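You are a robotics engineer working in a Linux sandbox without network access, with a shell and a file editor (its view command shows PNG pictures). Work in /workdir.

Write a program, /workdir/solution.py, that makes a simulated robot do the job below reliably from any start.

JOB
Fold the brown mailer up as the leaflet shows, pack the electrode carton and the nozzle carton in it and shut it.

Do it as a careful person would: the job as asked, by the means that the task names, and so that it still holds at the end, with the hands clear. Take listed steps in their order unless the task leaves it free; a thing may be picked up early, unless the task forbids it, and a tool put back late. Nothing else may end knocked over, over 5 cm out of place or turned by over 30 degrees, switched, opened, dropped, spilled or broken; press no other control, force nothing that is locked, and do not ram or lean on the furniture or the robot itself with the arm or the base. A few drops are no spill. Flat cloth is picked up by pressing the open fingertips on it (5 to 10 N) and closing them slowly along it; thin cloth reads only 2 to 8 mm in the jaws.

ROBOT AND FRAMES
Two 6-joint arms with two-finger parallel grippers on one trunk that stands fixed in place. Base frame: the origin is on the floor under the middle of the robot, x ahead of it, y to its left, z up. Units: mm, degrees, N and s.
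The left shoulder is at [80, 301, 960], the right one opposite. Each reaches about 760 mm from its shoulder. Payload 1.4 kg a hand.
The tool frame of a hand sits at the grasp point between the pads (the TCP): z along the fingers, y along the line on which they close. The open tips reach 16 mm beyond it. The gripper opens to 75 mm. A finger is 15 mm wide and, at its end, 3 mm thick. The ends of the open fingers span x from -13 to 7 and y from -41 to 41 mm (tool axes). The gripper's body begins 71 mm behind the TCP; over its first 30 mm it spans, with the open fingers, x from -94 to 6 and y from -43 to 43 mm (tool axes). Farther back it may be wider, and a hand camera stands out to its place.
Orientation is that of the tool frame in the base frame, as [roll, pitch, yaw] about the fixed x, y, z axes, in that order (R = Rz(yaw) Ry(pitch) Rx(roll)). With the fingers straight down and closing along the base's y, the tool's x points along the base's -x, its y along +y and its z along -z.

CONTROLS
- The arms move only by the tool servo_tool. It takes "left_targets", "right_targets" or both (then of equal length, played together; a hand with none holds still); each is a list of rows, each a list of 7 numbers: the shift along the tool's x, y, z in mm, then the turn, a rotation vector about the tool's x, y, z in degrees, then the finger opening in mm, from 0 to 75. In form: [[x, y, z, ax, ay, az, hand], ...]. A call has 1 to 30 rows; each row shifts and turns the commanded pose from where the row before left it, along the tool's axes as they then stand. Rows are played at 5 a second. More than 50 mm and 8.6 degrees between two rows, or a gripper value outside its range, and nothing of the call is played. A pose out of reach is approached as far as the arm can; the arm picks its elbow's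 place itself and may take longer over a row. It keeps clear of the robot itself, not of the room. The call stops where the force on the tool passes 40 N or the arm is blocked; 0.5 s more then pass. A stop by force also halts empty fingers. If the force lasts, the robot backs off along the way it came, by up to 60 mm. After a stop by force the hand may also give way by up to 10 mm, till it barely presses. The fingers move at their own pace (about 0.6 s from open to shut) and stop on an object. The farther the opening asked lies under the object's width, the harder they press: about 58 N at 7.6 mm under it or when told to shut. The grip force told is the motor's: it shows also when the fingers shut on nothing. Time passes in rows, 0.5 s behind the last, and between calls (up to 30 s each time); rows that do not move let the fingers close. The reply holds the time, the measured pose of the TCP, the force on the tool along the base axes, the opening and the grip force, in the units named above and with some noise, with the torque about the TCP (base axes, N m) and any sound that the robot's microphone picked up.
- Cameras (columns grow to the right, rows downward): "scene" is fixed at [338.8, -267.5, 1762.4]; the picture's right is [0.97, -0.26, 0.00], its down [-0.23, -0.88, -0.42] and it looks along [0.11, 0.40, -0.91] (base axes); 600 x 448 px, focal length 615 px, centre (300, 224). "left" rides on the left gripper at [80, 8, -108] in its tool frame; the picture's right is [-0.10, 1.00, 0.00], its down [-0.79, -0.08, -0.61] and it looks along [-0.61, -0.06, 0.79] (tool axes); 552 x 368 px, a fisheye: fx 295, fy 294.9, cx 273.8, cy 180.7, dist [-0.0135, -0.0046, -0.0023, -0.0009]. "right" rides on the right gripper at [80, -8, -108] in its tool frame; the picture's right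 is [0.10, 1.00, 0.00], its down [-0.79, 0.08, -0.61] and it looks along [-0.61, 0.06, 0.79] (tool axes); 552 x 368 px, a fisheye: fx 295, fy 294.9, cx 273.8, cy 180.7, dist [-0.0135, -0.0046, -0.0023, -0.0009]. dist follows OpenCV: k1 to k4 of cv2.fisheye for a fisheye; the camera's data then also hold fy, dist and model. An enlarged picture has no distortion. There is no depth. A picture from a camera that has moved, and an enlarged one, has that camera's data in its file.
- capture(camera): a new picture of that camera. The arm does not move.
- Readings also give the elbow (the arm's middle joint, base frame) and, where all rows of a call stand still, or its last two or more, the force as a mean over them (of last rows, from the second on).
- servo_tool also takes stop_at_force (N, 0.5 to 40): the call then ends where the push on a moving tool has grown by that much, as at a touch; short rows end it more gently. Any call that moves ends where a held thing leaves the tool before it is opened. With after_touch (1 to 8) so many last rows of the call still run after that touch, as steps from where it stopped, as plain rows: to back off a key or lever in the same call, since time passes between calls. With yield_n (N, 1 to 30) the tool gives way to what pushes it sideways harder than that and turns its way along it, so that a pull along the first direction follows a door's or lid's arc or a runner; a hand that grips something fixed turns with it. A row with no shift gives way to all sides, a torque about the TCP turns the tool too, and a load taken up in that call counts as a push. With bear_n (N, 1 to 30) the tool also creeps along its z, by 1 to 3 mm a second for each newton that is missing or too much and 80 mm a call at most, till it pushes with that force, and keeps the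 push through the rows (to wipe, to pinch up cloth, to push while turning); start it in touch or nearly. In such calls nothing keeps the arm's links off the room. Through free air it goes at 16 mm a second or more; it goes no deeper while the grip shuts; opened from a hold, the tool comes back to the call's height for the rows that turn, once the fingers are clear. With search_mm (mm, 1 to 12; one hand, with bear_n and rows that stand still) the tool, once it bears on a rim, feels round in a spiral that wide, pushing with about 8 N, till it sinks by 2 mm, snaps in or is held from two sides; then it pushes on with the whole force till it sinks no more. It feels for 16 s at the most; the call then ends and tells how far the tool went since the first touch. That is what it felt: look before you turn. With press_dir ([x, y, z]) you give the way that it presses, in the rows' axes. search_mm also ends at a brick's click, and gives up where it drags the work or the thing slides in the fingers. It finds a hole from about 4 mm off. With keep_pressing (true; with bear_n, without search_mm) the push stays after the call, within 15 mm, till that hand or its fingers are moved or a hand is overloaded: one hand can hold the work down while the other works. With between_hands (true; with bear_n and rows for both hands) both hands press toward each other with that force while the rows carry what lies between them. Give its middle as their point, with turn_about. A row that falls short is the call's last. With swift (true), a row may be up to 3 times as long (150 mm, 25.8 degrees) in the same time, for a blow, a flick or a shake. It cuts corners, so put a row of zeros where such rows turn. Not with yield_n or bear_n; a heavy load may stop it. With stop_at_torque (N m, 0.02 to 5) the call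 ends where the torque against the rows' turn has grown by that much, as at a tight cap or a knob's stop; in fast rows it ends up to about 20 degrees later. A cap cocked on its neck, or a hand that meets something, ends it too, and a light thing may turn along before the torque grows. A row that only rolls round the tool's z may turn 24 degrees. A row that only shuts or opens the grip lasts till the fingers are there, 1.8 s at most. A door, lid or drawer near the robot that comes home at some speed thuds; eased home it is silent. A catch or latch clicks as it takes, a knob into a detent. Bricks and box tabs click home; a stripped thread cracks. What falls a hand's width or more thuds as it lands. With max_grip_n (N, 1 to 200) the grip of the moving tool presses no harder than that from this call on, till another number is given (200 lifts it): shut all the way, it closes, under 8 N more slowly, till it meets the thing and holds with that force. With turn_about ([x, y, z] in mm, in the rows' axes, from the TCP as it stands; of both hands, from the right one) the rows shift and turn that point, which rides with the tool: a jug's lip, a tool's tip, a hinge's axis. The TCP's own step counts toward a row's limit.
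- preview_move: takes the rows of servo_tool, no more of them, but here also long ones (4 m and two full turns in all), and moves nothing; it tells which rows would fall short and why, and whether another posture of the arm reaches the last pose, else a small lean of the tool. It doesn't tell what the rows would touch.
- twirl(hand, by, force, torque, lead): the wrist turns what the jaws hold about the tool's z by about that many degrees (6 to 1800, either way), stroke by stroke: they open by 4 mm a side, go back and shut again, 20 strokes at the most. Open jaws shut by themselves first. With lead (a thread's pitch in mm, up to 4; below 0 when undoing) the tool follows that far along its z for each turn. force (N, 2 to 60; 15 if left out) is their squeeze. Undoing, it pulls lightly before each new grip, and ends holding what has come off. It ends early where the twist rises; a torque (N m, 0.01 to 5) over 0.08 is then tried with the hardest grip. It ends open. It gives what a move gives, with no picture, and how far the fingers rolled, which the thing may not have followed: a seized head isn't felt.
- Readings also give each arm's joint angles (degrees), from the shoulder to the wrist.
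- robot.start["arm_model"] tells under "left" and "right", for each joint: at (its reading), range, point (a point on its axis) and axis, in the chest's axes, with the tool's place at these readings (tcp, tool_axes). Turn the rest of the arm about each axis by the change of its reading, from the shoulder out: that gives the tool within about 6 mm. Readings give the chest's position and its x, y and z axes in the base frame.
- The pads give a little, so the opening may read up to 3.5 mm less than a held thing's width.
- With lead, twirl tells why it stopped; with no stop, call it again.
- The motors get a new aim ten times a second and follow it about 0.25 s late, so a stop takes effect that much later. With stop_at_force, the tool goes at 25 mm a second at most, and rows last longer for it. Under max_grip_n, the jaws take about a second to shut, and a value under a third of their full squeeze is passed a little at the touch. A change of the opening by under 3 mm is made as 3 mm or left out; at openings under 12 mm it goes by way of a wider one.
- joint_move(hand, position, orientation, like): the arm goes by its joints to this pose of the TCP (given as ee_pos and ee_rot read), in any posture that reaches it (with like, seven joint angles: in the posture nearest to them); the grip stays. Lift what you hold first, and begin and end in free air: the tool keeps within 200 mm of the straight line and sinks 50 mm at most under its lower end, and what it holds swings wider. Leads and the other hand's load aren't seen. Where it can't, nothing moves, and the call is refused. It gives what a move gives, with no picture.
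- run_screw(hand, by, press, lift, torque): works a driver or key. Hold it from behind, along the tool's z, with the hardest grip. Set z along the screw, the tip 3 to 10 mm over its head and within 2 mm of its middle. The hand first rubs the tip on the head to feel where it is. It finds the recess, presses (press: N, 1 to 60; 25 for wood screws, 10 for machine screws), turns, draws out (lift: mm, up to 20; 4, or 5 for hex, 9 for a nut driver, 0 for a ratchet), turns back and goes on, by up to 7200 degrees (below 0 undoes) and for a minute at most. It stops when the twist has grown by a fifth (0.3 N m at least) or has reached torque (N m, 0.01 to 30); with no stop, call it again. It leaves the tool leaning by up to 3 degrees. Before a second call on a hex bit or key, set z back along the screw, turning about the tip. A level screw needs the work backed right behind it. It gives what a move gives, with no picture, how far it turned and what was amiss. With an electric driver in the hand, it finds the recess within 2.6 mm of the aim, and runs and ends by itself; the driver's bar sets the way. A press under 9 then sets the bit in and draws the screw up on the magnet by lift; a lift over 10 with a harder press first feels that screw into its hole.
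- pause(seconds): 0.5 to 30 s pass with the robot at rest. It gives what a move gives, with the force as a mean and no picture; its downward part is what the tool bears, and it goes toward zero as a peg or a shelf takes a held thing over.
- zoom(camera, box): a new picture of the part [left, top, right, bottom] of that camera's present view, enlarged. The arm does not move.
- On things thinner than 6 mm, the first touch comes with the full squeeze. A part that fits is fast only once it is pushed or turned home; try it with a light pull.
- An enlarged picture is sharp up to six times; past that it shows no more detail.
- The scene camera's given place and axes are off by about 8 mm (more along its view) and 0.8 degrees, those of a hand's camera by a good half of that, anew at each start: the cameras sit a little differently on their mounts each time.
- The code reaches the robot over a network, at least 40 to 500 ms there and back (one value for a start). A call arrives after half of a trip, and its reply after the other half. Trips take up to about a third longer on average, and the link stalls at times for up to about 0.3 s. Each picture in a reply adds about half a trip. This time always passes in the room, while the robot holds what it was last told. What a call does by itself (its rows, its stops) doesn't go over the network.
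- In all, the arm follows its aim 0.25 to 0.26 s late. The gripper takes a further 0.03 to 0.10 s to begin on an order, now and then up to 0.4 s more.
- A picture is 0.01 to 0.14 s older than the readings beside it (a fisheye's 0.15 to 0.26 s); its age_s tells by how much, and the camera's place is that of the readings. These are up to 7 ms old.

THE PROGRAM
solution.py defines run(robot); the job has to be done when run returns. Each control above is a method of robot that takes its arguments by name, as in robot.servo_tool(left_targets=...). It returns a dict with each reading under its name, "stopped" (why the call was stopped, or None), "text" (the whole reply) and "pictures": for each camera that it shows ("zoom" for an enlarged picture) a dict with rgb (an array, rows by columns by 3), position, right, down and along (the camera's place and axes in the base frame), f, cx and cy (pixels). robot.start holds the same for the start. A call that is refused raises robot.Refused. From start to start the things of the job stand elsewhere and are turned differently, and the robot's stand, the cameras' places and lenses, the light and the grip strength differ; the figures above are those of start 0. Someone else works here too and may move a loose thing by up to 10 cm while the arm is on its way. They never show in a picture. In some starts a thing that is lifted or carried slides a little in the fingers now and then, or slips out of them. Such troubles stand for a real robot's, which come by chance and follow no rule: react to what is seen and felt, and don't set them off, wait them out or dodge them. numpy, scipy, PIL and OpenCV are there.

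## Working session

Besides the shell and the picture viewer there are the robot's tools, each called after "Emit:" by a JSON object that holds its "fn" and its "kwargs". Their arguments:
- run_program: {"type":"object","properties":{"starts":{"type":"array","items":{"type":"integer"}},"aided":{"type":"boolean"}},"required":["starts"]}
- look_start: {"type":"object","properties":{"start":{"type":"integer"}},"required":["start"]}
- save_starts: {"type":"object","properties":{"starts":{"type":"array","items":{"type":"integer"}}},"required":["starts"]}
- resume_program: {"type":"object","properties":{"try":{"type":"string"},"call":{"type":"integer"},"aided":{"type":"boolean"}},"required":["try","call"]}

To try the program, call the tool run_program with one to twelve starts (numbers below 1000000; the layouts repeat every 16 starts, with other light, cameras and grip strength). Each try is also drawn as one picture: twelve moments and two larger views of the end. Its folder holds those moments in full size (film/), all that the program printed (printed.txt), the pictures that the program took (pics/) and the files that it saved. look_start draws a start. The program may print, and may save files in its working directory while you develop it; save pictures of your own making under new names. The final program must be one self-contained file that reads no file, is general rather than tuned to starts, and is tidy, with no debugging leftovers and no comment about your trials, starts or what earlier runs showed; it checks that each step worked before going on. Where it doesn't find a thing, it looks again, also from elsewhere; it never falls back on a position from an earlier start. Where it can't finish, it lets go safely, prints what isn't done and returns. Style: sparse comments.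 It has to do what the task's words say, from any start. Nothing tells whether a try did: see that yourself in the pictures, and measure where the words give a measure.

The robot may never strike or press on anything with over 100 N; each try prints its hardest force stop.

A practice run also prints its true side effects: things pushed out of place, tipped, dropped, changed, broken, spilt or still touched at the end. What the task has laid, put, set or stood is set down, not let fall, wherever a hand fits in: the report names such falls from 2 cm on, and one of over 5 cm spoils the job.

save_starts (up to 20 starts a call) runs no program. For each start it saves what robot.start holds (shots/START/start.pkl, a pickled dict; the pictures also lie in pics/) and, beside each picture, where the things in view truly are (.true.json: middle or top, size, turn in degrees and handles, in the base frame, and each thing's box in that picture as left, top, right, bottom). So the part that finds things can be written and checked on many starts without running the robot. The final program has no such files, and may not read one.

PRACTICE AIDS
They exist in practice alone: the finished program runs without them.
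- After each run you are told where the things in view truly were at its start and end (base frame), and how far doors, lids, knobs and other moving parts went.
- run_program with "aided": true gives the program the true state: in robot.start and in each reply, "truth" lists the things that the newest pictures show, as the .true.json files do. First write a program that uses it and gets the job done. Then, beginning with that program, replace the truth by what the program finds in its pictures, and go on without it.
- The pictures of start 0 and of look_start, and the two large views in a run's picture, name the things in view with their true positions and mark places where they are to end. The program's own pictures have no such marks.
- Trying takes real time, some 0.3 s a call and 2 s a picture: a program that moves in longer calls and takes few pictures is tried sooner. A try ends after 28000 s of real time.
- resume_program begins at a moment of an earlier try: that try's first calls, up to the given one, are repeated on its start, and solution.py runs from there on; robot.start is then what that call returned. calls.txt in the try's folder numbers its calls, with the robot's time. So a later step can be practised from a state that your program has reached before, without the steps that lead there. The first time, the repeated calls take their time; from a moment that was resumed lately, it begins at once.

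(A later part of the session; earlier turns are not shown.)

```bash
cd /workdir; cat src/see.py src/eyes.py
```

```text
from rig import *
from scipy.spatial import cKDTree

NAMES = list(PANELS)
CARTON_HEIGHT = 17.0


def sample(image, uv, border=0):
    uv = np.asarray(uv, np.float32)
    return cv2.remap(image, uv[..., 0], uv[..., 1], cv2.INTER_LINEAR, borderValue=(border,) * 4)


def ramp(value, low, high):
    return np.clip((value - low) / (high - low), 0, 1)


def camera_pose(picture):
    axes = np.column_stack([picture['right'], picture['down'], picture['along']])
    return frame(Ro.from_matrix(axes).as_matrix(), picture['position'])


class Camera:
    """A camera's pose (columns: right, down, along) and lens. lens: per cent more focal length, and a shift in pixels."""

    def __init__(self, picture, pose, lens=(0, 0, 0)):
        self.pose, self.focal = pose, np.array([picture['f'], picture.get('fy', picture['f'])]) * (1 + lens[0] / 100)
        self.centre = np.array([picture['cx'], picture['cy']]) - 0.5 + lens[1:]
        self.dist = picture['dist'] if picture.get('model') == 'fisheye' else None

    def project(self, points):
        d = (points - self.pose[:3, 3]) @ self.pose[:3, :3]
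        if self.dist is None:
            return d[..., :2] / np.maximum(d[..., 2:], 1.0) * self.focal + self.centre
        r = np.maximum(np.hypot(d[..., 0], d[..., 1]), 1e-9)
        a = np.minimum(np.arctan2(r, d[..., 2]), 1.4)
        return d[..., :2] * (a * np.polyval([*self.dist[::-1], 1], a * a) / r)[..., None] * self.focal + self.centre


class View(Camera):
    """A picture with its pixels sorted by colour. blockers: convex clouds of points that hide parts of it."""

    def __init__(self, picture, pose, lens, blockers):
        super().__init__(picture, pose, lens)
        self.rgb = cv2.GaussianBlur(picture['rgb'].astype(np.float32), (0, 0), 0.7)
        self.open = np.ones(self.rgb.shape[:2], np.float32)
        for points in blockers:
            ahead = points[apply(inv(pose), points)[:, 2] > 0.25 * np.linalg.norm(points - pose[:3, 3], axis=1)]
            if len(ahead) > 2:
                cv2.fillConvexPoly(self.open, cv2.convexHull(self.project(ahead).round().astype(np.int32)), 0)
        self.open = cv2.erode(self.open, np.ones((9, 9)))

    def balance(self, cast):
        tint = np.log(self.rgb + 8) - cast.astype(np.float32)
        redness, greenness = tint[..., 0] - tint[..., 1], tint[..., 1] - tint[..., 2]
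        redness += ramp(self.rgb[..., 0], 243, 252) * np.maximum(0, np.minimum(0.55 * greenness, 0.17) - redness)  # clipped red
        warmth = redness + greenness
        hue = redness / np.maximum(warmth, 0.13)
        self.colours = {'blue': ramp(-warmth, 0.25, 0.45), 'yellow': ramp(warmth - 3 * redness, 0.15, 0.35) * (warmth > 0.25),
                        'any': ramp(abs(warmth), 0.12, 0.25)}
        self.card = ramp(warmth, 0.13, 0.29) * ramp(hue, 0.17, 0.25) * ramp(hue, 0.8, 0.65) * (1 - self.colours['yellow'])
        self.votes = (self.card - (1 - self.card) * ramp(self.rgb.max(2), 35, 70)) * self.open


def rim(outline, step):
    """Points along a polygon, and the outward normals there."""
    sense = np.sign(cv2.contourArea(outline.astype(np.float32), True))
    rows = []
    for a, b in zip(outline, np.roll(outline, -1, 0)):
        n = int(np.linalg.norm(b - a) / step + 0.6)
        rows += [(*(a + (b - a) * (i + 0.5) / n), *(sense * unit(b - a)[::-1] * (1, -1))) for i in range(n)]
    return np.array(rows)


def blank_labels():
    labels = np.full((560, 560), -1, np.int32)
    for k, name in enumerate(NAMES):
        cv2.fillPoly(labels, [((PANELS[name][3] + 280) * 8).astype(np.int32)], k, shift=3)
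    return labels


LABELS = blank_labels()
RIMS = [rim(PANELS[name][3], 5.0) for name in NAMES]
RIM_PANEL = np.concatenate([np.full(len(r), k) for k, r in enumerate(RIMS)])
RIM_POINT, RIM_OUT = level(np.concatenate(RIMS)[:, :2], CARD / 2), level(np.concatenate(RIMS)[:, 2:], 0)
CORNERS = [level(np.concatenate([np.linspace(a, b, int(np.linalg.norm(b - a) / 40) + 1, False)
                                 for a, b in zip(PANELS[name][3], np.roll(PANELS[name][3], -1, 0))]), CARD / 2) for name in NAMES]


def stacked(pose, folds):
    return np.array(list(panel_frames(pose, folds).values()))


def placed(frames, panel, points):
    return np.einsum('nij,nj->ni', frames[panel, :3, :3], points) + frames[panel, :3, 3]


def cast_rays(frames, eye, points, own):
    """How far behind these points the rays from the eye first meet another panel."""
    depth, length = np.full(len(points), np.inf), np.linalg.norm(points - eye, axis=1)
    for k, t in enumerate(frames):
        origin, rays = apply(inv(t), eye), (points - eye) @ t[:3, :3]
        far = (CARD / 2 - origin[2]) / (rays[:, 2] + 1e-9)
        x, y = np.clip(origin[:2] + far[:, None] * rays[:, :2] + 280.5, 0, 559).astype(int).T
        hit = (LABELS[y, x] == k) & (far > 0) & (own != k)
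        depth[hit] = np.minimum(depth[hit], ((far - 1) * length)[hit])
    return depth


def find_edges(view, frames, reach):
    """For each rim point in sight: its panel, its place there, the normal in the picture, and the edge found along it."""
    eye, axes = view.pose[:3, 3], frames[RIM_PANEL, :3, :3]
    points, out = placed(frames, RIM_PANEL, RIM_POINT), np.einsum('nij,nj->ni', axes, RIM_OUT)
    along = np.cross(axes[:, :, 2], out)
    aside = np.cross(along, points - eye)
    aside *= (np.sign((aside * out).sum(1)) / (np.linalg.norm(aside, axis=1) + 1e-9))[:, None]
    local = RIM_POINT + np.outer(np.sign((aside * axes[:, :, 2]).sum(1)) * CARD / 2, UP)
    behind = np.minimum(*(cast_rays(frames, eye, points + gap * aside, RIM_PANEL) for gap in (2.5, 5)))
    points = placed(frames, RIM_PANEL, local)
    uv = view.project(points)
    normal = (view.project(points + along) - uv)[:, ::-1] * (1, -1)
    normal *= (np.sign(((view.project(points + aside) - uv) * normal).sum(1)) / (np.linalg.norm(normal, axis=1) + 1e-9))[:, None]
    seen = (behind > 12) & (sample(view.open, uv[:, None])[:, 0] > 0.99) & ((points - eye) @ view.pose[:3, 2] > 30)
    steps = np.arange(-reach - 4, reach + 4.1, 0.5)
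    lines = uv[:, None] + steps[:, None] * normal[:, None]
    rgb, card, free = (sample(image, lines) for image in (view.rgb, view.card, view.open))
    inside, outside = (card[:, :-16] + card[:, 3:-13]) / 2, (card[:, 13:-3] + card[:, 16:]) / 2
    slope = np.linalg.norm(rgb[:, 9:-7] - rgb[:, 7:-9], axis=2)
    contrast = np.linalg.norm(rgb[:, 12:-4] - rgb[:, 4:-12], axis=2) / (np.linalg.norm(rgb[:, 12:-4] + rgb[:, 4:-12], axis=2) / 2 + 30)
    fits = np.where(np.isinf(behind)[:, None], ramp(inside - outside, 0.2, 0.7) * ramp(contrast, 0.03, 0.12),
                    inside * ramp(contrast, 0.15, 0.4) * (reach < 9))
    fits *= free[:, :-16] * free[:, 16:]
    best = (fits * np.sqrt(slope) * np.exp(-0.5 * (steps[8:-8] / reach) ** 2))[:, 1:-1].argmax(1) + 1
    rows = np.arange(len(best))
    around = np.clip(best[:, None] + np.arange(-3, 4), 0, slope.shape[1] - 1)
    weights = slope[rows[:, None], around] ** 3 + 1e-9
    offset = np.where(fits[rows, best] > 0.4, (steps[8:-8][around] * weights).sum(1) / weights.sum(1), np.nan)
    return RIM_PANEL[seen], local[seen], normal[seen], (uv + offset[:, None] * normal)[seen], np.isinf(behind)[seen]


def overlap(views, frames):
    """How well the mailer's outline covers the card-coloured pixels, in square millimetres."""
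    corners = np.concatenate([apply(t, c) for t, c in zip(frames, CORNERS)])
    total = 0.0
    for view in views:
        mask = np.zeros(view.votes[::2, ::2].shape, np.uint8)
        for outline in np.split((4 * view.project(corners)).astype(np.int32), np.cumsum([len(c) for c in CORNERS])[:-1]):
            cv2.fillPoly(mask, [outline], 1, shift=3)
        total += view.votes[::2, ::2][mask > 0].sum() * (2 * np.linalg.norm(frames[0, :3, 3] - view.pose[:3, 3]) / view.focal[0]) ** 2
    return total


class Fit:
    """The mailer's pose and folds, fitted to pictures. slack: how far the pose's six freedoms and the named folds may be off."""

    def __init__(self, views, pose, folds, slack, loose):
        self.views, self.start, self.rest, self.names = views, pose, folds, list(loose)
        self.slack = np.r_[slack, list(loose.values())].astype(float)
        self.x = np.r_[np.zeros(6), [folds.get(name, 0) for name in loose]]
        self.prior = self.x.copy()

    def state(self, x=None):
        x = self.x if x is None else x
        return self.start @ twist(x), {**self.rest, **dict(zip(self.names, x[6:]))}

    def search(self, rounds=8, size=50):
        random, mean, spread = np.random.default_rng(0), self.x, np.diag(self.slack ** 2)
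        for _ in range(rounds):
            tries = np.r_[[mean], random.multivariate_normal(mean, spread, size)]
            scores = [overlap(self.views, stacked(*self.state(x))) - 40 * (((x - self.prior) / self.slack) ** 2).sum() for x in tries]
            best = tries[np.argsort(scores)[::-1][:size // 6]]
            mean, spread = best[:size // 12].mean(0), 0.3 * spread + 0.7 * np.cov(best.T)
        self.x = mean
        return self

    def refine(self, reaches=(12, 8, 5, 3, 3), shake=0.001):
        """Draws the outline onto the edges nearby. Each camera's place may be off by shake."""
        size, shifts = len(self.x), np.zeros(3 * len(self.views))
        slack, homes = np.r_[self.slack, shifts + shake], [view.pose for view in self.views]
        for reach in reaches:
            frames = [stacked(*self.state(self.x + d)) for d in np.r_[[0 * self.x], 0.1 * np.eye(size)]]
            found, misses = [], []
            for k, view in enumerate(self.views):
                view.pose = frame(None, shifts[3 * k:][:3]) @ homes[k]
                panel, local, normal, edge, outer = find_edges(view, frames[0], reach)
                points = [placed(f, panel, local) for f in frames]
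                points += [points[0] - d[3 * k:][:3] for d in 0.1 * np.eye(len(shifts))]
                found.append((panel, local, normal, edge, outer))
                misses.append(((view.project(np.array(points)) - edge) * normal).sum(2))
                view.pose = homes[k]
            misses = np.concatenate(misses, axis=1)
            valid = np.isfinite(misses[0])
            miss, slopes, step = misses[0, valid], (misses[1:, valid] - misses[0, valid]).T / 0.1, 0 * slack
            for scale in np.linspace(reach / 2, max(0.8, reach / 5), 6):
                weight = 0.25 / (1 + ((miss + slopes @ step) / scale) ** 2) ** 2
                certainty = slopes.T * weight @ slopes + np.diag(slack ** -2)
                step = -np.linalg.solve(certainty, slopes.T * weight @ miss + np.r_[self.x - self.prior, shifts] / slack ** 2)
            self.x, shifts = self.x + step[:size], shifts + step[size:]
        self.panel, self.local, self.normal, self.edge, self.outer = map(np.concatenate, zip(*found))
        self.met = valid.copy()
        self.met[valid] = abs(miss + slopes @ step) < 2
        self.doubt = np.sqrt(np.diag(np.linalg.inv(certainty)))[:size]
        return self

    def support(self, *names):
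        """The share of the visible outline, of these panels or of all, that lies on edges in the pictures."""
        chosen = self.outer & (np.isin(self.panel, [NAMES.index(name) for name in names]) | (not names))
        return self.met[chosen].sum() / (chosen.sum() + 4)


def arm_parts(hand, q, grip, camera=True):
    """The arm as convex clouds of points."""
    tool, capsules = links(hand, q)
    _, p, _ = fk(hand, q, True)
    parts = [(part + (0, grip / 2, 0)) * (1, s, 1) for part in FINGER for s in (1, -1)]
    parts += [shell(-94, 6, y, y + 30, -95, -71, 25) for y in (-60, -30, 0, 30)] + BODY[hand][1:] * camera
    limbs = [np.r_[a + 1.15 * r * BALL, b + 1.15 * r * BALL] for a, b, r in capsules + [(p[1], p[2], 45)]]
    return [apply(tool, part) for part in parts] + limbs * camera


SHELF_PARTS = [block(-60, 163, y, y + 70, 830, 895) for y in range(-420, 420, 70)]
PLAN_STEP = 3.0
PLAN = np.dstack([*np.mgrid[30:930:PLAN_STEP, -660:660:PLAN_STEP], np.zeros((300, 440))])


def plan(view, image, height):
    """An image seen from above, on a level over the table; rows run along x, columns along y."""
    return sample(image, view.project(PLAN + (TABLE + height) * UP))


def table_cast(view):
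    """The colour of the commonest bright tint in front of the robot."""
    tint = plan(view, np.log(view.rgb + 8) * view.open[..., None], 0)[100:220, 50:390].reshape(-1, 3)
    tint = tint[tint.min(1) > np.log(70)]
    if len(tint) < 500:
        return None
    warmth = tint[:, 0] - tint[:, 2]
    tint = tint[abs(warmth - np.percentile(warmth, 25)) < 0.08]
    return np.median(tint - tint[:, 1:2], 0)


def find_blank(view):
    """The pose at which the flat blank best covers the card-coloured pixels, the share of it that they fill, and the share in sight."""
    votes = cv2.copyMakeBorder(cv2.resize(plan(view, view.votes, CARD), None, fx=0.5, fy=0.5, interpolation=cv2.INTER_AREA), *[47] * 4, cv2.BORDER_CONSTANT)
    spots = np.dstack([*np.mgrid[-47:48, -47:48] * 2 * PLAN_STEP, np.zeros((95, 95))])
    shape = (LABELS >= 0).astype(np.float32)
    shape = 1.5 * shape - 0.5 * cv2.dilate(shape, np.ones((37, 37)))
    best = []
    for yaw in range(-180, 180, 4):
        scores = cv2.matchTemplate(votes, sample(shape, (spots @ rot(UP, yaw))[..., :2] + 280), cv2.TM_CCORR)
        i, j = np.unravel_index(scores.argmax(), scores.shape)
        best.append((scores.max() * (2 * PLAN_STEP) ** 2 / (LABELS >= 0).sum(), *(PLAN[2 * i, 2 * j, :2] + PLAN_STEP / 2), yaw))
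    share, *pose = max(best)
    return planar(*pose), share, sample(view.open, view.project(mailer_points(planar(*pose), {}))[:, None]).mean()


def find_carton(view, colour, size, near, reach):
    """The pose of a carton of this colour and size that lies level within reach of a place, and how well it fits (up to 1)."""
    n, top = int(reach / 2) + 48, near + CARTON_HEIGHT * UP
    grid = np.dstack([*np.mgrid[-n:n + 1, -n:n + 1] * 2.0, np.zeros((2 * n + 1,) * 2)])
    solid = view.colours[colour].copy()
    for outline in cv2.findContours((solid * view.open > 0.5).astype(np.uint8), cv2.RETR_EXTERNAL, cv2.CHAIN_APPROX_SIMPLE)[0]:
        cv2.fillConvexPoly(solid, cv2.convexHull(outline), 1)
    votes, best = sample((2 * solid - 1) * view.open, view.project(grid + top)), []
    to_eye, patch = view.pose[:3, 3] - near, grid[n - 48:n + 49, n - 48:n + 49]
    for yaw in range(0, 180, 2):
        beyond = np.min([(abs((patch / (1 - f) - f * to_eye) @ rot(UP, yaw))[..., :2] - np.divide(size, 2)).max(2)
                         for f in np.linspace(0, CARTON_HEIGHT / to_eye[2], 3)], 0)
        inside, ring = ramp(beyond, 3, -5), ramp(beyond, -3, 5) * ramp(beyond, 16, 14)
        scores = cv2.matchTemplate(votes, (inside / inside.sum() - ring / ring.sum()).astype(np.float32) / 2, cv2.TM_CCORR)
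        i, j = np.unravel_index(scores.argmax(), scores.shape)
        best.append((scores[i, j], *(near + grid[i + 48, j + 48])[:2], yaw))
    score, *pose = max(best)
    return planar(*pose, near[2]), score


def find_edge(views, pose):
    """The x of the table's near edge: its wooden trim and the floor are tinted, its top is not."""
    clear = sample(cv2.dilate((LABELS >= 0).astype(np.float32), np.ones((31, 31))), apply(inv(pose), PLAN)[..., :2] + 280) == 0
    clear &= abs(PLAN[..., 1]) < 380
    found = []
    for view in views:
        seen = (plan(view, view.open, 0) > 0.99) & clear
        share = (cv2.dilate(plan(view, view.colours['any'] * view.open, 0), np.ones((3, 1))) * seen).sum(1) / (seen.sum(1) + 15)
        found += [PLAN[:, 0, 0][(share > 0.5) & (PLAN[:, 0, 0] < 420)].max(initial=0)]
    return np.median([x for x in found if x > 0] or [150])


def find_obstacles(view, known):
    """Points round the coloured things at the back of the table, but for those near the known points."""
    cells = (plan(view, view.colours['any'] * view.open, 0) > 0.9) & (PLAN[..., 0] > 520) & (abs(PLAN[..., 1]) < 560)
    cells[cells] = cKDTree(known[:, :2]).query(PLAN[cells][:, :2])[0] > 25
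    cells = cv2.morphologyEx(cells.astype(np.uint8), cv2.MORPH_OPEN, np.ones((4, 4)))
    cells = cv2.morphologyEx(cv2.dilate(cells, np.ones((21, 21))), cv2.MORPH_CLOSE, np.ones((21, 21)))
    outlines = cv2.findContours(cells, cv2.RETR_EXTERNAL, cv2.CHAIN_APPROX_NONE)[0]
    foot = np.array([PLAN[i, j] for outline in outlines for j, i in outline[::4, 0] if i < 270]).reshape(-1, 3)
    return np.concatenate([foot + (0.25 * z, 0, TABLE + z) for z in range(0, 251, 25)])


def find_tips(views, guesses):
    """The apexes of the open fingers, which stay in place in these pictures of one hand camera."""
    red = np.percentile([view.rgb[..., 0] for view in views], 80, axis=0)
    tips = []
    for u, v in guesses.round().astype(int):
        patch = cv2.resize(red[v - 25:v + 40, u - 25:u + 25], None, fx=5, fy=5, interpolation=cv2.INTER_CUBIC)
        _, parts = cv2.connectedComponents((patch < np.percentile(patch, (2, 60)).mean()).astype(np.uint8))
        rows, columns = np.nonzero(parts == np.bincount(parts[-1])[1:].argmax() + 1)
        top = rows < rows.min() + 18
        tips.append((np.array([columns[top].mean(), rows[top].max() - 17]) - 2) / 5 + (u - 25, v - 25))
    return np.array(tips)
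from see import *

CAMERAS = (*HANDS, 'scene')
HAND_SLACK = np.r_[[2.0] * 6, 3, 3, 3, 0.3, 0.7, 0.3, 3, 3, 4.5, 0.35, 0.35, 0.35, 0.3, 2, 2]
ERROR_SLACK = np.r_[HAND_SLACK, HAND_SLACK, [0.001] * 12, 8, 8, 10, 0.9, 0.9, 0.9, 0.3, 0.001, 0.001]
SHAKE = np.array([0.5, 0.5, 0.5, 0.07, 0.07, 0.07])
APEXES = np.array([(6.5, -39, TIP), (6.5, 39, TIP)])
FISHEYE_GAIN, EDGE_BIAS = 0.7, -0.26


class Shot:
    """A picture, and how the arm that carries its camera stood."""

    def __init__(self, rig, name, picture):
        self.name, self.picture, self.mount = name, picture, camera_pose(picture)
        if name in HANDS:
            reading = read_pose(rig.last, name)
            self.q, self.mount = rig.arms[name].sagged(reading), inv(reading) @ self.mount

    def tool(self, errors):
        return base_error(errors) @ fk(self.name, self.q + errors[:6]) if self.name in HANDS else np.eye(4)

    def camera(self, errors):
        lens = errors[18:21] + (FISHEYE_GAIN * (self.name in HANDS), 0, 0)
        return self.picture, self.tool(errors) @ self.mount @ twist(errors[12:18]), lens


class Eyes:
    """Takes pictures, and learns from sights of the flat blank how the arms and cameras are off."""

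    def __init__(self, rig):
        self.rig, self.casts, self.sights, self.tips, self.blanks = rig, {}, [], {}, []
        self.x = np.zeros(63)

    def errors(self, name):
        return self.x[21 * CAMERAS.index(name):][:21]

    def take(self, name, points=None):
        """A new view; of the scene camera, enlarged round these points if any are given."""
        robot = self.rig.robot
        if name == 'scene' and points is not None:
            picture = robot.start['pictures'][name]
            uv = Camera(*Shot(self.rig, name, picture).camera(self.errors(name))).project(points)
            size = np.array(picture['rgb'].shape[1::-1])
            low = np.clip(uv.min(0) - 12, 0, size - 80)
            high = np.clip(uv.max(0) + 12, low + 80, size)
            picture = robot.zoom(camera=name, box=np.r_[low, high].astype(int).tolist())['pictures']['zoom']
        else:
            picture = robot.capture(camera=name)['pictures'][name]
        return self.view(Shot(self.rig, name, picture))

    def view(self, shot):
        rig = self.rig
        arms = [part for hand in HANDS for part in arm_parts(hand, ik(hand, rig.pose(hand))[0], rig.width(hand), hand != shot.name)]
        view = View(*shot.camera(self.errors(shot.name)), SHELF_PARTS + arms)
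        view.shot = shot
        if self.casts.get(shot.name) is None:
            self.casts[shot.name] = table_cast(view)
        view.balance(np.zeros(3) if self.casts[shot.name] is None else self.casts[shot.name])
        return view

    def renewed(self, view):
        Camera.__init__(view, *view.shot.camera(self.errors(view.shot.name)))
        return view

    def blank(self, index=-1, x=None):
        index %= len(self.blanks)
        return self.blanks[index] @ planar(*(self.x[63 + 3 * index:][:3] if x is None else x), 0)

    def new_blank(self, pose):
        self.blanks.append(pose)
        self.x = np.r_[self.x, 0, 0, 0]

    def learn(self, view):
        """Takes in a view of the newest blank, if its outline shows there."""
        known = sum(shot.name == view.shot.name for shot, *_ in self.sights)
        slack = np.array([22, 22, 10, 2.5, 2.5, 3])
        for scale in (0.3, 1, 1.6)[known < 2:]:
            fit = Fit([view], self.blank(), {}, scale * slack, {}).search().refine()
            fit = Fit([view], fit.state()[0], {}, slack, {}).refine((3,))
            if fit.support() > 0.72 and fit.met.sum() > 70:
                self.sights.append((view.shot, len(self.blanks) - 1, fit.local[fit.met], fit.normal[fit.met], fit.edge[fit.met]))
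                self.solve()
                return True
        return False

    def learn_tips(self, views):
        shot = views[0].shot
        self.tips[shot.name] = find_tips(views, Camera(shot.picture, shot.mount).project(APEXES))
        self.solve()

    def misses(self, sight, z):
        shot, index, local, normal, edge = sight
        uv = Camera(*shot.camera(z)).project(apply(self.blank(index, z[21:]), local))
        return ((uv - edge) * normal).sum(1) + EDGE_BIAS

    def tip_misses(self, shot, z):
        return (Camera(*shot.camera(z)).project(apply(shot.tool(z), APEXES)) - self.tips[shot.name]).ravel() / 1.5

    def solve(self):
        slack = np.r_[ERROR_SLACK, [30, 30, 4] * len(self.blanks)]
        for _ in range(2):
            certainty, pull = np.diag(slack ** -2.0), -self.x / slack ** 2
            for sight in self.sights:
                shot, index = sight[:2]
                used = np.r_[21 * CAMERAS.index(shot.name) + np.arange(21), 63 + 3 * index + np.arange(3)]
                for misses, subject, shaken in [(self.misses, sight, 1)] + [(self.tip_misses, shot, 0)] * (shot.name in self.tips):
                    miss = misses(subject, self.x[used])
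                    slopes = np.array([misses(subject, self.x[used] + d) - miss for d in 0.01 * np.eye(24)]).T / 0.01
                    own = slopes[:, 12:18] * SHAKE * shaken
                    weighed = slopes.T - slopes.T @ own @ np.linalg.solve(own.T @ own + np.eye(6), own.T)
                    certainty[np.ix_(used, used)] += weighed @ slopes
                    pull[used] -= weighed @ miss
            self.x = self.x + np.linalg.solve(certainty, pull)
        for hand, arm in self.rig.arms.items():
            arm.errors = self.errors(hand)
```

```bash
cd /workdir; cat src/kin.py src/shapes.py; cat dev/lab.py dev/looks.py dev/st.py dev/dry2.py
```

```text
import numpy as np
from scipy.spatial.transform import Rotation as Ro

HANDS = ('left', 'right')
SIDE = {'left': 1.0, 'right': -1.0}
TABLE = 740.0
Q_LO = np.array([-148, -88, 2, -88, 2, -118.0])
Q_HI = np.array([173, 118, 175, 88, 178, 118.0])
Q_REF = np.array([0, 0, 90, 90, 90, 0.0])
UP = np.array([0, 0, 1.0])


def log(*words):
    print(*words)


def unit(v):
    v = np.asarray(v, float)
    return v / np.linalg.norm(v)


def rot(axis, deg):
    x, y, z = axis
    k = np.array([[0, -z, y], [z, 0, -x], [-y, x, 0.0]])
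    a = np.radians(deg)
    return np.eye(3) + np.sin(a) * k + (1 - np.cos(a)) * (k @ k)


def frame(r=None, p=(0, 0, 0)):
    t = np.eye(4)
    if r is not None:
        t[:3, :3] = r
    t[:3, 3] = p
    return t


def inv(t):
    return frame(t[:3, :3].T, -t[:3, :3].T @ t[:3, 3])


def apply(t, p):
    return np.asarray(p, float) @ t[:3, :3].T + t[:3, 3]


def about(point, axis, deg):
    r = rot(axis, deg)
    return frame(r, np.asarray(point, float) - r @ point)


def twist(v):
    return frame(Ro.from_rotvec(v[3:6], degrees=True).as_matrix(), v[:3])


def untwist(t):
    return np.r_[t[:3, 3], Ro.from_matrix(t[:3, :3]).as_rotvec(degrees=True)]


def planar(x, y, yaw, z=TABLE):
    return frame(rot(UP, yaw), (x, y, z))


def yaw_of(t):
    return np.degrees(np.arctan2(t[1, 0], t[0, 0]))


def wrap(a, period=360.0):
    return (a + period / 2) % period - period / 2


def joint_axes(hand):
    s = SIDE[hand]
    points = np.array([[60, 0, 919], [80, 0, 960], [80, 0, 1224], [325, 0, 1284],
                       [364.5, 0, 1210], [325, 0, 1174.7]]) + [0, 300 * s, 0]
    axes = np.array([[0, 0, -s], [0, 1, 0], [0, 1, 0], [0, 1, 0], [s, 0, 0], [0, 0, s]])
    return points, axes, frame(np.diag([-1, 1, -1.0]), (281, 300 * s, 1043.7))


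def fk(hand, q, full=False):
    points, axes, tool = joint_axes(hand)
    t, ps, axs = np.eye(4), [], []
    for p, a, d in zip(points, axes, q - Q_REF):
        ps.append(apply(t, p))
        axs.append(t[:3, :3] @ a)
        t = t @ about(p, a, d)
    return (t @ tool, np.array(ps), np.array(axs)) if full else t @ tool


def ik(hand, t):
    """Elbow-up joint angles for a tool pose, and the margin (degrees) to the nearest limit."""
    s = SIDE[hand]
    r = t[:3, :3]
    wrist = apply(t, (-44, 0, -166.3)) - (60, 300 * s, 960)
    heading = np.degrees(np.arctan2(wrist[1], wrist[0]))
    m = rot(UP, -heading) @ r @ np.diag([-1, 1, -1.0])
    pitch, roll, spin = Ro.from_matrix(m).as_euler('YXZ', degrees=True)
    u = np.hypot(wrist[0], wrist[1]) - 20 + 74 * np.sin(np.radians(pitch))
    v = wrist[2] + 74 * np.cos(np.radians(pitch))
    d, fore = np.hypot(u, v), np.hypot(245, 60)
    c = (d * d - 264 ** 2 - fore ** 2) / (2 * 264 * fore)
    bend = np.arccos(np.clip(c, -1, 1))
    q2 = np.degrees(np.arctan2(u, v) - np.arctan2(fore * np.sin(bend), 264 + fore * np.cos(bend)))
    q3 = np.degrees(bend) + 13.76
    q = np.array([-s * heading, q2, q3, 180 + pitch - q2 - q3, 90 + s * roll, s * spin])
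    return q, joint_margin(q) - max(0.0, d - 264 - fore)


def joint_margin(q):
    return min((q - Q_LO).min(), (Q_HI - q).min(), q[2] - 30)


def joints(reply, hand):
    return np.array(reply[hand + '_joint angles'], float)[[0, 1, 3, 4, 5, 6]]


def read_pose(reply, hand):
    return frame(Ro.from_euler('xyz', reply[hand + '_ee_rot'], degrees=True).as_matrix(),
                 reply[hand + '_ee_pos'])


def between(a, b, f):
    turn = Ro.from_matrix(a[:3, :3].T @ b[:3, :3]).as_rotvec()
    return frame(a[:3, :3] @ Ro.from_rotvec(turn * f).as_matrix(), a[:3, 3] + f * (b[:3, 3] - a[:3, 3]))


def aim(along, back):
    """Tool axes with the fingers along one direction and the camera side toward another."""
    z = unit(along)
    x = unit(np.asarray(back, float) - z * (z @ back))
    return np.column_stack([x, np.cross(z, x), z])


def jacobian(hand, q, point):
    """Metres of a point's motion, and turn, for each radian of each joint."""
    _, p, a = fk(hand, q, True)
    return np.vstack([np.cross(a, (point - p) / 1000).T, a.T])
from kin import *
import cv2
from scipy.spatial import ConvexHull

# The blank's frame: origin under the middle of its floor, x along the long side, y toward the lid.
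CARD = 3.0
EAR = [(85, 55.2), (129, 55.2), (132.7, 59), (132.7, 93), (108, 107.4), (85, 109.3)]
WING = [(76.8, 113.5), (86, 115), (95, 119), (104, 125.5), (113, 135.5), (121, 146), (127.7, 156.5),
        (127.7, 187), (76.8, 204.7)]
INNER = [(154, -49), (211.7, -46), (211.7, -10), (214.7, -8), (214.7, 8), (211.7, 10), (211.7, 46), (154, 49)]
END = {1: 'right', -1: 'left'}


def mirrored(half):
    return half + [(-x, y) for x, y in half[::-1]]


def make_panels():
    """name: (parent, a point of its crease, the crease's axis, outline in the flat blank), parents first."""
    panels = {
        'floor': (None, None, None, mirrored([(88.3, -51.5), (88.3, 51.5)])),
        'front': ('floor', (0, -51.5), (-1, 0),
                  mirrored([(3, -100.7), (8.5, -104.5), (11, -111), (85, -111), (85, -51.5)])),
        'back': ('floor', (0, 51.5), (1, 0), mirrored([(85, 51.5), (85, 109.8)])),
        'lid': ('back', (0, 109.8), (1, 0), mirrored([(76.8, 109.8), (76.8, 210)])),
        'tuck': ('lid', (0, 210), (1, 0),
                 mirrored([(73, 210), (73, 241), (71.4, 249), (66.8, 256), (60, 260.6), (52, 262.2)])),
    }
    for s, end in END.items():
        for name, parent, x, outline in (
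                ('front ear', 'front', 85, [(x, -y) for x, y in EAR[::-1]]),
                ('back ear', 'back', 85, EAR),
                ('wing', 'lid', 76.8, WING),
                ('outer', 'floor', 88.3, [(88.3, -53.3), (147.3, -53.3), (147.3, 53.3), (88.3, 53.3)]),
                ('top', end + ' outer', 147.3, [(147.3, -49.3), (154, -49), (154, 49), (147.3, 49.3)]),
                ('inner', end + ' top', 154, INNER)):
            panels[f'{end} {name}'] = (parent, (s * x, 0), (0, -s), [(s * a, b) for a, b in outline][::s])
    return {k: (p, c, a, np.array(o, float)) for k, (p, c, a, o) in panels.items()}


PANELS = make_panels()


def panel_frames(pose, folds):
    """Where each panel's flat-blank coordinates lie once the creases are folded by these angles."""
    out = {}
    for name, (parent, crease, axis, _) in PANELS.items():
        out[name] = pose if parent is None else out[parent] @ about((*crease, CARD / 2), (*axis, 0), folds.get(name, 0))
    return out


def level(points, z):
    return np.column_stack([points, np.full(len(points), float(z))])


def fill(outline, step):
    """Points on and inside a polygon."""
    rim = [a + (b - a) * f for a, b in zip(outline, np.roll(outline, -1, 0))
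           for f in np.arange(0, 1, 1 / np.ceil(np.linalg.norm(b - a) / step))]
    lo, hi = outline.min(0), outline.max(0)
    grid = np.mgrid[lo[0]:hi[0]:step, lo[1]:hi[1]:step].reshape(2, -1).T
    contour = outline.astype(np.float32)
    return np.array(rim + [p for p in grid if cv2.pointPolygonTest(contour, tuple(p), True) > step / 3])


PANEL_POINTS = {name: level(fill(p[3], 7.0), CARD / 2) for name, p in PANELS.items()}


def mailer_points(pose, folds):
    return np.concatenate([apply(t, PANEL_POINTS[name]) for name, t in panel_frames(pose, folds).items()])


def block(x0, x1, y0, y1, z0, z1):
    return np.array([(x, y, z) for x in (x0, x1) for y in (y0, y1) for z in (z0, z1)], float)


def faces(corners):
    return np.unique(ConvexHull(corners).equations.round(5), axis=0)


def shell(x0, x1, y0, y1, z0, z1, step):
    """Points on the faces of a block."""
    axes = [np.linspace(a, b, int((b - a) / step) + 2) for a, b in ((x0, x1), (y0, y1), (z0, z1))]
    p = np.stack(np.meshgrid(*axes), -1).reshape(-1, 3)
    return p[((p == (x0, y0, z0)) | (p == (x1, y1, z1))).any(1)]


TIP = 16.0
FINGER_RINGS = [block(x, 6.5, 0, thick, z, z) for z, x, thick in
                ((TIP, -5.5, 3), (-7, -28, 6), (-29, -53, 14), (-54, -94, 24), (-71, -94, 24))]
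FINGER = [np.concatenate(pair) for pair in zip(FINGER_RINGS, FINGER_RINGS[1:])]
BODY = {hand: [block(-94, 6, -43, 43, -95, -71), block(-94, -74, -15, 15, -125, -95),
               block(-20, 80, 8 * s - 5, 8 * s + 5, -127, -117), block(70, 101, 8 * s - 15, 8 * s + 15, -137, -100)]
        for hand, s in SIDE.items()}
FINGER_FACES = [faces(part) for part in FINGER]
BODY_FACES = {hand: [faces(part) for part in parts] for hand, parts in BODY.items()}
SHELF = np.r_[shell(60, 160, -410, 410, 830, 893, 20), shell(-60, 20, -120, 120, 893, 1300, 60)]


def links(hand, q):
    """The tool's pose and the arm behind the gripper as capsules (end, end, radius)."""
    tool, p, a = fk(hand, q, True)
    wrist = apply(tool, (-44, 0, -166.3))
    ahead = a[4] * SIDE[hand]
    knee = p[2] + 50 * unit(np.cross(p[3] - p[2], a[2]))
    return tool, [(apply(tool, (-44, 0, -115)), wrist, 31), (wrist, wrist + 70 * ahead, 34),
                  (p[3] - 15 * a[3], p[3] + 15 * a[3], 38), (p[3], wrist + 55 * ahead, 25), (knee, p[3], 38),
                  (p[2] - 20 * a[2], p[2] + 20 * a[2], 52)]


def finger_gap(tool, grip, points):
    local = (points - tool[:3, 3]) @ tool[:3, :3]
    local[:, 1] = abs(local[:, 1]) - grip / 2
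    return np.min([(local @ f[:, :3].T + f[:, 3]).max(1) for f in FINGER_FACES], 0)


def arm_gap(hand, q, grip, points):
    """The least distance between an arm and some points, below zero where they lie inside it."""
    tool, capsules = links(hand, q)
    gap = np.inf
    for a, b, radius in capsules:
        along = np.clip((points - a) @ (b - a) / ((b - a) @ (b - a)), 0, 1)
        gap = min(gap, np.linalg.norm(points - a - along[:, None] * (b - a), axis=1).min() - radius)
    local = (points - tool[:3, 3]) @ tool[:3, :3]
    near = (abs(local - (0, 0, -60)) < (150, 110, 130)).all(1)
    if near.any():
        gap = min(gap, finger_gap(tool, grip, points[near]).min(),
                  *((local[near] @ f[:, :3].T + f[:, 3]).max(1).min() for f in BODY_FACES[hand]))
    return min(gap, 50.0)


def hand_corners(hand, grip):
    finger = np.concatenate(FINGER_RINGS)[::2] + (0, grip / 2, 0)
    return np.concatenate([finger, finger * (1, -1, 1)] + BODY[hand])


def height_over_table(hand, q, grip):
    tool, capsules = links(hand, q)
    return min(apply(tool, hand_corners(hand, grip))[:, 2].min(), *(min(a[2], b[2]) - r for a, b, r in capsules)) - TABLE


BALL = np.array([unit(v) for v in np.mgrid[-1:2, -1:2, -1:2].reshape(3, -1).T if v.any()])


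def arm_points(hand, q, grip):
    """Points that outline an arm."""
    tool, capsules = links(hand, q)
    corners = hand_corners(hand, grip)
    halfway = [(corners[:-k] + corners[k:]) / 2 for k in (1, 2, 4)]
    balls = [a + (b - a) * f + r * BALL for a, b, r in capsules
             for f in np.linspace(0, 1, int(np.linalg.norm(b - a) / 35) + 2)]
    return np.concatenate([apply(tool, np.concatenate([corners] + halfway))] + balls)
import sys,pickle,os,glob,traceback,time
sys.path.insert(0,'/workdir/src')
from fold import *
np.set_printoptions(precision=1,suppress=True,linewidth=170)
def tname(n): return n[13:].replace(' wall top',' top').replace(' wall','').replace('lid wing','wing').replace('tuck flap','tuck').replace('lid tuck','tuck').replace('lid flap','tuck')
def angles(T): return {tname(t['name']):round(t['now'],1) for t in T if 'now' in t}
def thing(T,name): return next((t for t in T if t['name']==name),None)
PIV={'front':(0,-51.5),'back':(0,51.5),'left outer':(-88.2,0),'right outer':(88.2,0)}
def true_pose(T):
    m=thing(T,'brown mailer')
    if not m: return None
    A=[(0,0)]; B=[m['centre'][:2]]
    for t in T:
        if 'pivot' in t and tname(t['name']) in PIV: A.append(PIV[tname(t['name'])]); B.append(t['pivot'][:2])
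    A,B=np.array(A,float),np.array(B,float); a,b=A-A.mean(0),B-B.mean(0); w=60**2
    yaw=np.degrees(np.arctan2((a[:,0]*b[:,1]-a[:,1]*b[:,0]).sum()+w*sin(m['yaw']),(a*b).sum()+w*cos(m['yaw'])))
    return planar(*(B.mean(0)-rot(UP,yaw)[:2,:2]@A.mean(0)),yaw)
def ab(k): return k.replace('left ','L').replace('right ','R').replace('front ear','fe').replace('back ear','be')
def lean(r): return {k:v for k,v in r.items() if k!='pictures'}
class Count:
    def __init__(s,robot,n=0): s.r=robot; s.n=n; s.start=robot.start; s.Refused=robot.Refused; s.truth={}
    def __getattr__(s,k):
        f=getattr(s.r,k)
        def g(**a):
            r=f(**a); s.n+=1; J=s.__dict__.get('J')
            if k not in('capture','zoom'): s.truth={}
            s.truth.update({t['name']:t for t in r.get('truth',[])})
            if J is not None and type(s.r).__name__!='Fake':
                with open('states.pkl','ab') as fh: pickle.dump(J.state(lean(r if 'left_ee_pos' in r else J.rig.last)),fh)
            return r
        return g
class Lab(Folder):
    trust=False; G=np.eye(4)
    def state(s,last): return dict(arms=s.rig.arms,pose=s.pose,folds=s.folds,n=s.rig.robot.n,seen=s.seen,last=last,x=s.eyes.x,casts=s.eyes.casts,cartons=s.cartons,G=s.G,edge=s.edge,foot=s.fixtures[s.fixtures[:,2]==TABLE].astype('i2'))
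    def T(s): return list(s.rig.robot.truth.values())
    def show(s,tag,h,off=TIPS):
        r=s.rig.last; T=r.get('truth',[]); m=thing(T,'brown mailer'); a=angles(T)
        ch={ab(k):v for k,v in a.items() if abs(v-s.seen.get(k,0))>.9}; s.seen.update({k:v for k,v in a.items() if ab(k) in ch})
        P=''
        if m: d=inv(s.pose)@s.G@true_pose(T); P='%d,%d/%d/%d'%(*d[:2,3].round(),round(yaw_of(d)),m['tilt'])
        extra=[f'{k}={v}' for k,v in r.items() if 'sound' in k or 'heard' in k or 'click' in k]
        print(s.rig.robot.n,tag,h[0],s.where(h,off).round().astype(int),(s.rig.force(h)@s.pose[:3,:3]).round().astype(int),'g%.1f/%d'%(s.rig.width(h),s.rig.squeeze(h)),P if P!=s.seen.get('P') else '',' '.join(f'{k}={v}' for k,v in ch.items()),*extra); s.seen['P']=P
    def dump(s,name,d):
        with open(name+'.pkl','ab') as fh: pickle.dump(d,fh)
    def survey(s,sights):
        v=Folder.survey(s,sights); s.eyes.take('scene'); P=true_pose(s.T())
        if P is not None: s.G=s.pose@inv(P)
        print(s.rig.robot.n,'SURVEY',len(v),len(s.eyes.sights),s.pose[:2,3],round(yaw_of(s.pose),1),'t',s.rig.last['t']); pickle.dump(dict(sights=s.eyes.sights,tips=s.eyes.tips,blanks=s.eyes.blanks,x=s.eyes.x),open('eyes.pkl','wb'))
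        return v
    def views(s,*a):
        v=Folder.views(s,*a); s.kept=[(w.shot.picture,w.pose,w.shot.camera(s.eyes.errors(w.shot.name))[2],np.packbits(w.open>0),s.eyes.casts[w.shot.name],w.shot.name) for w in v]; return v
    def look(s,loose=None,hands=(),peering=(),moved=4.0):
        before=s.pose,dict(s.folds); fit=Folder.look(s,loose,hands,peering,moved); T=s.T(); P=true_pose(T); A=angles(T); tag=sys._getframe(1).f_code.co_name
        s.dump('looks',dict(n=s.rig.robot.n,tag=tag,views=s.kept,before=before,loose=loose,moved=moved,pose=None if P is None else s.G@P,folds=A,T=T,G=s.G))
        txt=''; bad=False
        if P is not None:
            d=inv(s.G@P)@s.pose; txt='err %.1f,%.1f/%.1f'%(*d[:2,3],yaw_of(d)); bad=np.linalg.norm(d[:2,3])>5 or abs(yaw_of(d))>3
            if bad and not s.trust: s.pose=s.G@P; txt+=' OVERRIDE'
        for k,v in A.items():
            e=s.folds.get(k,0)-v
            if abs(e)>4 or k in (loose or {}): txt+=f' {ab(k)}={v:.0f}'+(f'({e:+.0f})' if abs(e)>2 else '')
            if abs(e)>4 and not s.trust: s.folds[k]=v
        print(s.rig.robot.n,'LOOK',tag,'sup %.2f/%d'%(fit.support(),fit.met.sum()),txt,'t',round(s.rig.last['t'])); return fit
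    def spot_carton(s,name,view,*a):
        ok=Folder.spot_carton(s,name,view,*a); t=thing(s.T(),name+' carton'); txt=''
        if ok and t: d=inv(s.G@planar(*t['centre'][:2],t['yaw']))@s.cartons[name]; txt='%.1f,%.1f/%.0f'%(*d[:2,3],wrap(yaw_of(d),180))
        print(s.rig.robot.n,'SPOT',name,view.shot.name,ok,txt); return ok
    def drag(s,path,holds):
        print('DRAG',[(p[:2,3].round().tolist(),round(yaw_of(p))) for p in (path[0],path[-1])],[h[0].tolist() for h in holds.values()]); Folder.drag(s,path,holds)
    def cartons_now(s):
        for n in CARTONS:
            t=thing(s.T(),n+' carton')
            if t: print('CARTON',n,apply(inv(s.pose)@s.G,t['centre']),round(wrap(t['yaw']-yaw_of(s.pose),180)),t['tilt'])
def begin(robot,state=None,cls=Lab):
    robot=Count(robot,0)
    if state:
        fh=open(glob.glob(f'/workdir/runs/{state[0]:03d}_start{state[1]}')[0]+'/states.pkl','rb')
        while True:
            d=pickle.load(fh)
            if d['n']==state[2]: break
        first=pickle.load(open(glob.glob(f'/workdir/runs/{state[0]:03d}_start{state[1]}')[0]+'/first.pkl','rb')); robot.start={**d['last'],'pictures':first}
    pickle.dump(robot.start['pictures'],open('first.pkl','wb'))
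    J=cls(Rig(robot)); J.seen={}
    if state:
        J.rig.arms=d['arms']; J.pose=d['pose']; J.folds=d['folds']; robot.n=d['n']; J.seen=d['seen']; J.eyes.x=d['x']; J.eyes.casts=d['casts']; J.cartons=d['cartons']; J.G=d['G']; J.edge=d['edge']
        J.fixtures=np.concatenate([d['foot']+np.array((0.25*z,0,z)) for z in range(0,251,25)])
        if d['last']['stopped']:
            for h in HANDS: J.rig.resync(h)
        if type(robot.r).__name__=='Fake': robot.r.place(J)
    robot.J=J
    if type(robot.r).__name__=='Fake': robot.r.J=J
    return J

def attempt(robot,steps,state=None,trust=False):
    out=sys.stdout; sys.stdout=open('log.txt','w',buffering=1); J=begin(robot,state); J.trust=trust; done=[]
    try:
        for step in steps.split(',') if isinstance(steps,str) else [steps]:
            print('==',step,J.rig.robot.n)
            getattr(J,step)() if isinstance(step,str) else step(J)
            done.append(f'{step if isinstance(step,str) else "step"}:{J.rig.robot.n}/{J.rig.last["t"]:.0f}s')
            if step=='fill': J.cartons_now()
    except Exception: print(traceback.format_exc()); done.append(traceback.format_exc().strip().split('\n')[-1])
    sys.stdout=out; print(*done)
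import sys; sys.path.insert(0,'/workdir/dev')
from lab import *
from draw import draw
from mont import mont
def every(f):
    fh=open(f,'rb')
    while True:
        try: yield pickle.load(fh)
        except EOFError: return
def looks(run,st): return list(every(f'/workdir/runs/{run:03d}_start{st}/looks.pkl'))
def rebuild(L):
    out=[]
    for pic,pose,lens,op,cast,name in L['views']:
        v=View(pic,pose,lens,[]); v.open=np.unpackbits(op)[:v.open.size].reshape(v.open.shape).astype('f4'); v.balance(np.zeros(3) if cast is None else cast); v.name=name; out.append(v)
    return out
def refit(L,views=None):
    pose,folds=L['before']; m=L['moved']; loose={**dict.fromkeys(folds,4),**(L['loose'] or {})}
    return Fit(views or rebuild(L),pose,folds,(m,m,.5,.3,.3,m/2),loose).search().refine(shake=1.2)
if __name__=='__main__':
    run,st=map(int,sys.argv[1:3]); ims=[]
    for L in looks(run,st):
        if str(L['n']) in sys.argv[3:]:
            f=refit(L); ims+=[cv2.resize(i,None,fx=552/i.shape[1],fy=552/i.shape[1],interpolation=cv2.INTER_AREA) for i in (draw(f,k) for k in range(len(f.views)))]
    mont(ims,'/workdir/v/m.png',3)
import sys; sys.path.insert(0,'/workdir/dev')
from lab import *
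def states(run,start):
    fh=open(f'/workdir/runs/{run:03d}_start{start}/states.pkl','rb'); out={}
    while True:
        try: d=pickle.load(fh); out[d['n']]=d
        except EOFError: return out
if __name__=='__main__':
    S=states(int(sys.argv[1]),int(sys.argv[2])); h=sys.argv[3]
    for n in map(int,sys.argv[4:]):
        r=S[n]['last']; q=ik(h,read_pose(r,h))[0]; c=S[n]['arms'][h].command
        print(n,r[h+'_ee_pos'],'cmd',c[:3,3],'F',r[h+'_ft_force'],r[h+'_wrist_torque'],'q',q,'shelf %.0f'%arm_gap(h,q,0,SHELF),(r['stopped'] or '')[:30])
import sys; sys.path.insert(0,'/workdir/dev')
from lab import *
from dry import Fake,_jf
import io,contextlib
Arm.joints_for=lambda s,w:_jf(s,Way(w.pose,w.grip))
class Dry(Lab):
    def show(s,*a): pass
    def learn(s): pass
    def find_blank(s):
        s.pose=true_pose(s.TT); s.park()
    def take_stock(s):
        for n in CARTONS:
            t=thing(s.TT,n+' carton') or thing(s.T2,n+' carton'); s.cartons[n]=planar(*t['centre'][:2],t['yaw'])
        s.fixtures=s.FX
    def survey(s,sights):
        for h in HANDS:
            got=[bool(s.peer(h,apply(s.pose,MIDDLE),*g)) for g in sights]; s.park(h)
            if not all(got): print('DRY: sights',h,got)
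        return []
    def spot_carton(s,*a): return True
    def holds(s,n): return True
    def lock(s,k): Lab.lock(s,k); return True
    def look(s,loose=None,hands=(),peering=(),moved=4):
        if len(s.views(hands,peering))<1+len(hands)+len(peering): print('DRY: no peer')
        if sys._getframe(1).f_code.co_name=='raise_edge': s.folds[list(loose)[0]]=14 if len(loose)==1 else 6
    def views(s,*a): return Folder.views(s,*a)
if __name__=='__main__':
    import json,bench
    EDGE={0:309,1:261,2:309,3:309,4:309,5:150,6:210,7:309,8:150,9:210,10:309,11:261}
    os.chdir('/tmp')
    for st in map(int,sys.argv[2:]):
        f=Fake(st); start=pickle.load(open(f'/workdir/shots/{st}/start.pkl','rb')); TT=[]
        for c in ('scene','left','right'):
            j=json.load(open(f'/workdir/shots/{st}/pics/000_{c}.true.json')); TT+=j if isinstance(j,list) else j['things']
        J=begin(f,cls=Dry); J.TT=J.T2=TT; pic=start['pictures']['scene']
        sv=glob.glob(f'/workdir/runs/064_start{st+16}/survey.pkl'); r=start
        if sv: D=pickle.load(open(sv[0],'rb')); pic=D['scene']['pictures']['scene']; r=D['parked']; J.T2=D['scene']['truth']
        v=View(pic,camera_pose(pic),(0,0,0),SHELF_PARTS+[p for h in HANDS for p in arm_parts(h,ik(h,read_pose(r,h))[0],75)]); v.balance(table_cast(v))
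        J.X0=float(os.environ.get('X0',0)); J.FX=J.fixtures; J.pose=true_pose(TT); J.take_stock(); J.FX=find_obstacles(v,np.concatenate([mailer_points(J.pose,{})]+[carton_points(*i) for i in J.cartons.items()]))
        e=EDGE.get(st) or find_edge([v],J.pose); bench.find_edge=lambda *a:e; J.eyes.take=lambda *a:1
        print('== start',st,'edge',e,'foot',J.FX[abs(J.FX[:,1])<170][:,0].min()); t=time.time()
        for step in sys.argv[1].split(','):
            out=io.StringIO()
            try:
                with contextlib.redirect_stdout(out): getattr(J,step)()
            except Trouble as x: print(out.getvalue(),step,'TROUBLE',x); break
            print(step,round(f.t),*[l.replace('DRY: ','') for l in out.getvalue().split('\n') if l.startswith(('DRY','TURN'))])
        print('cpu',round(time.time()-t))
```

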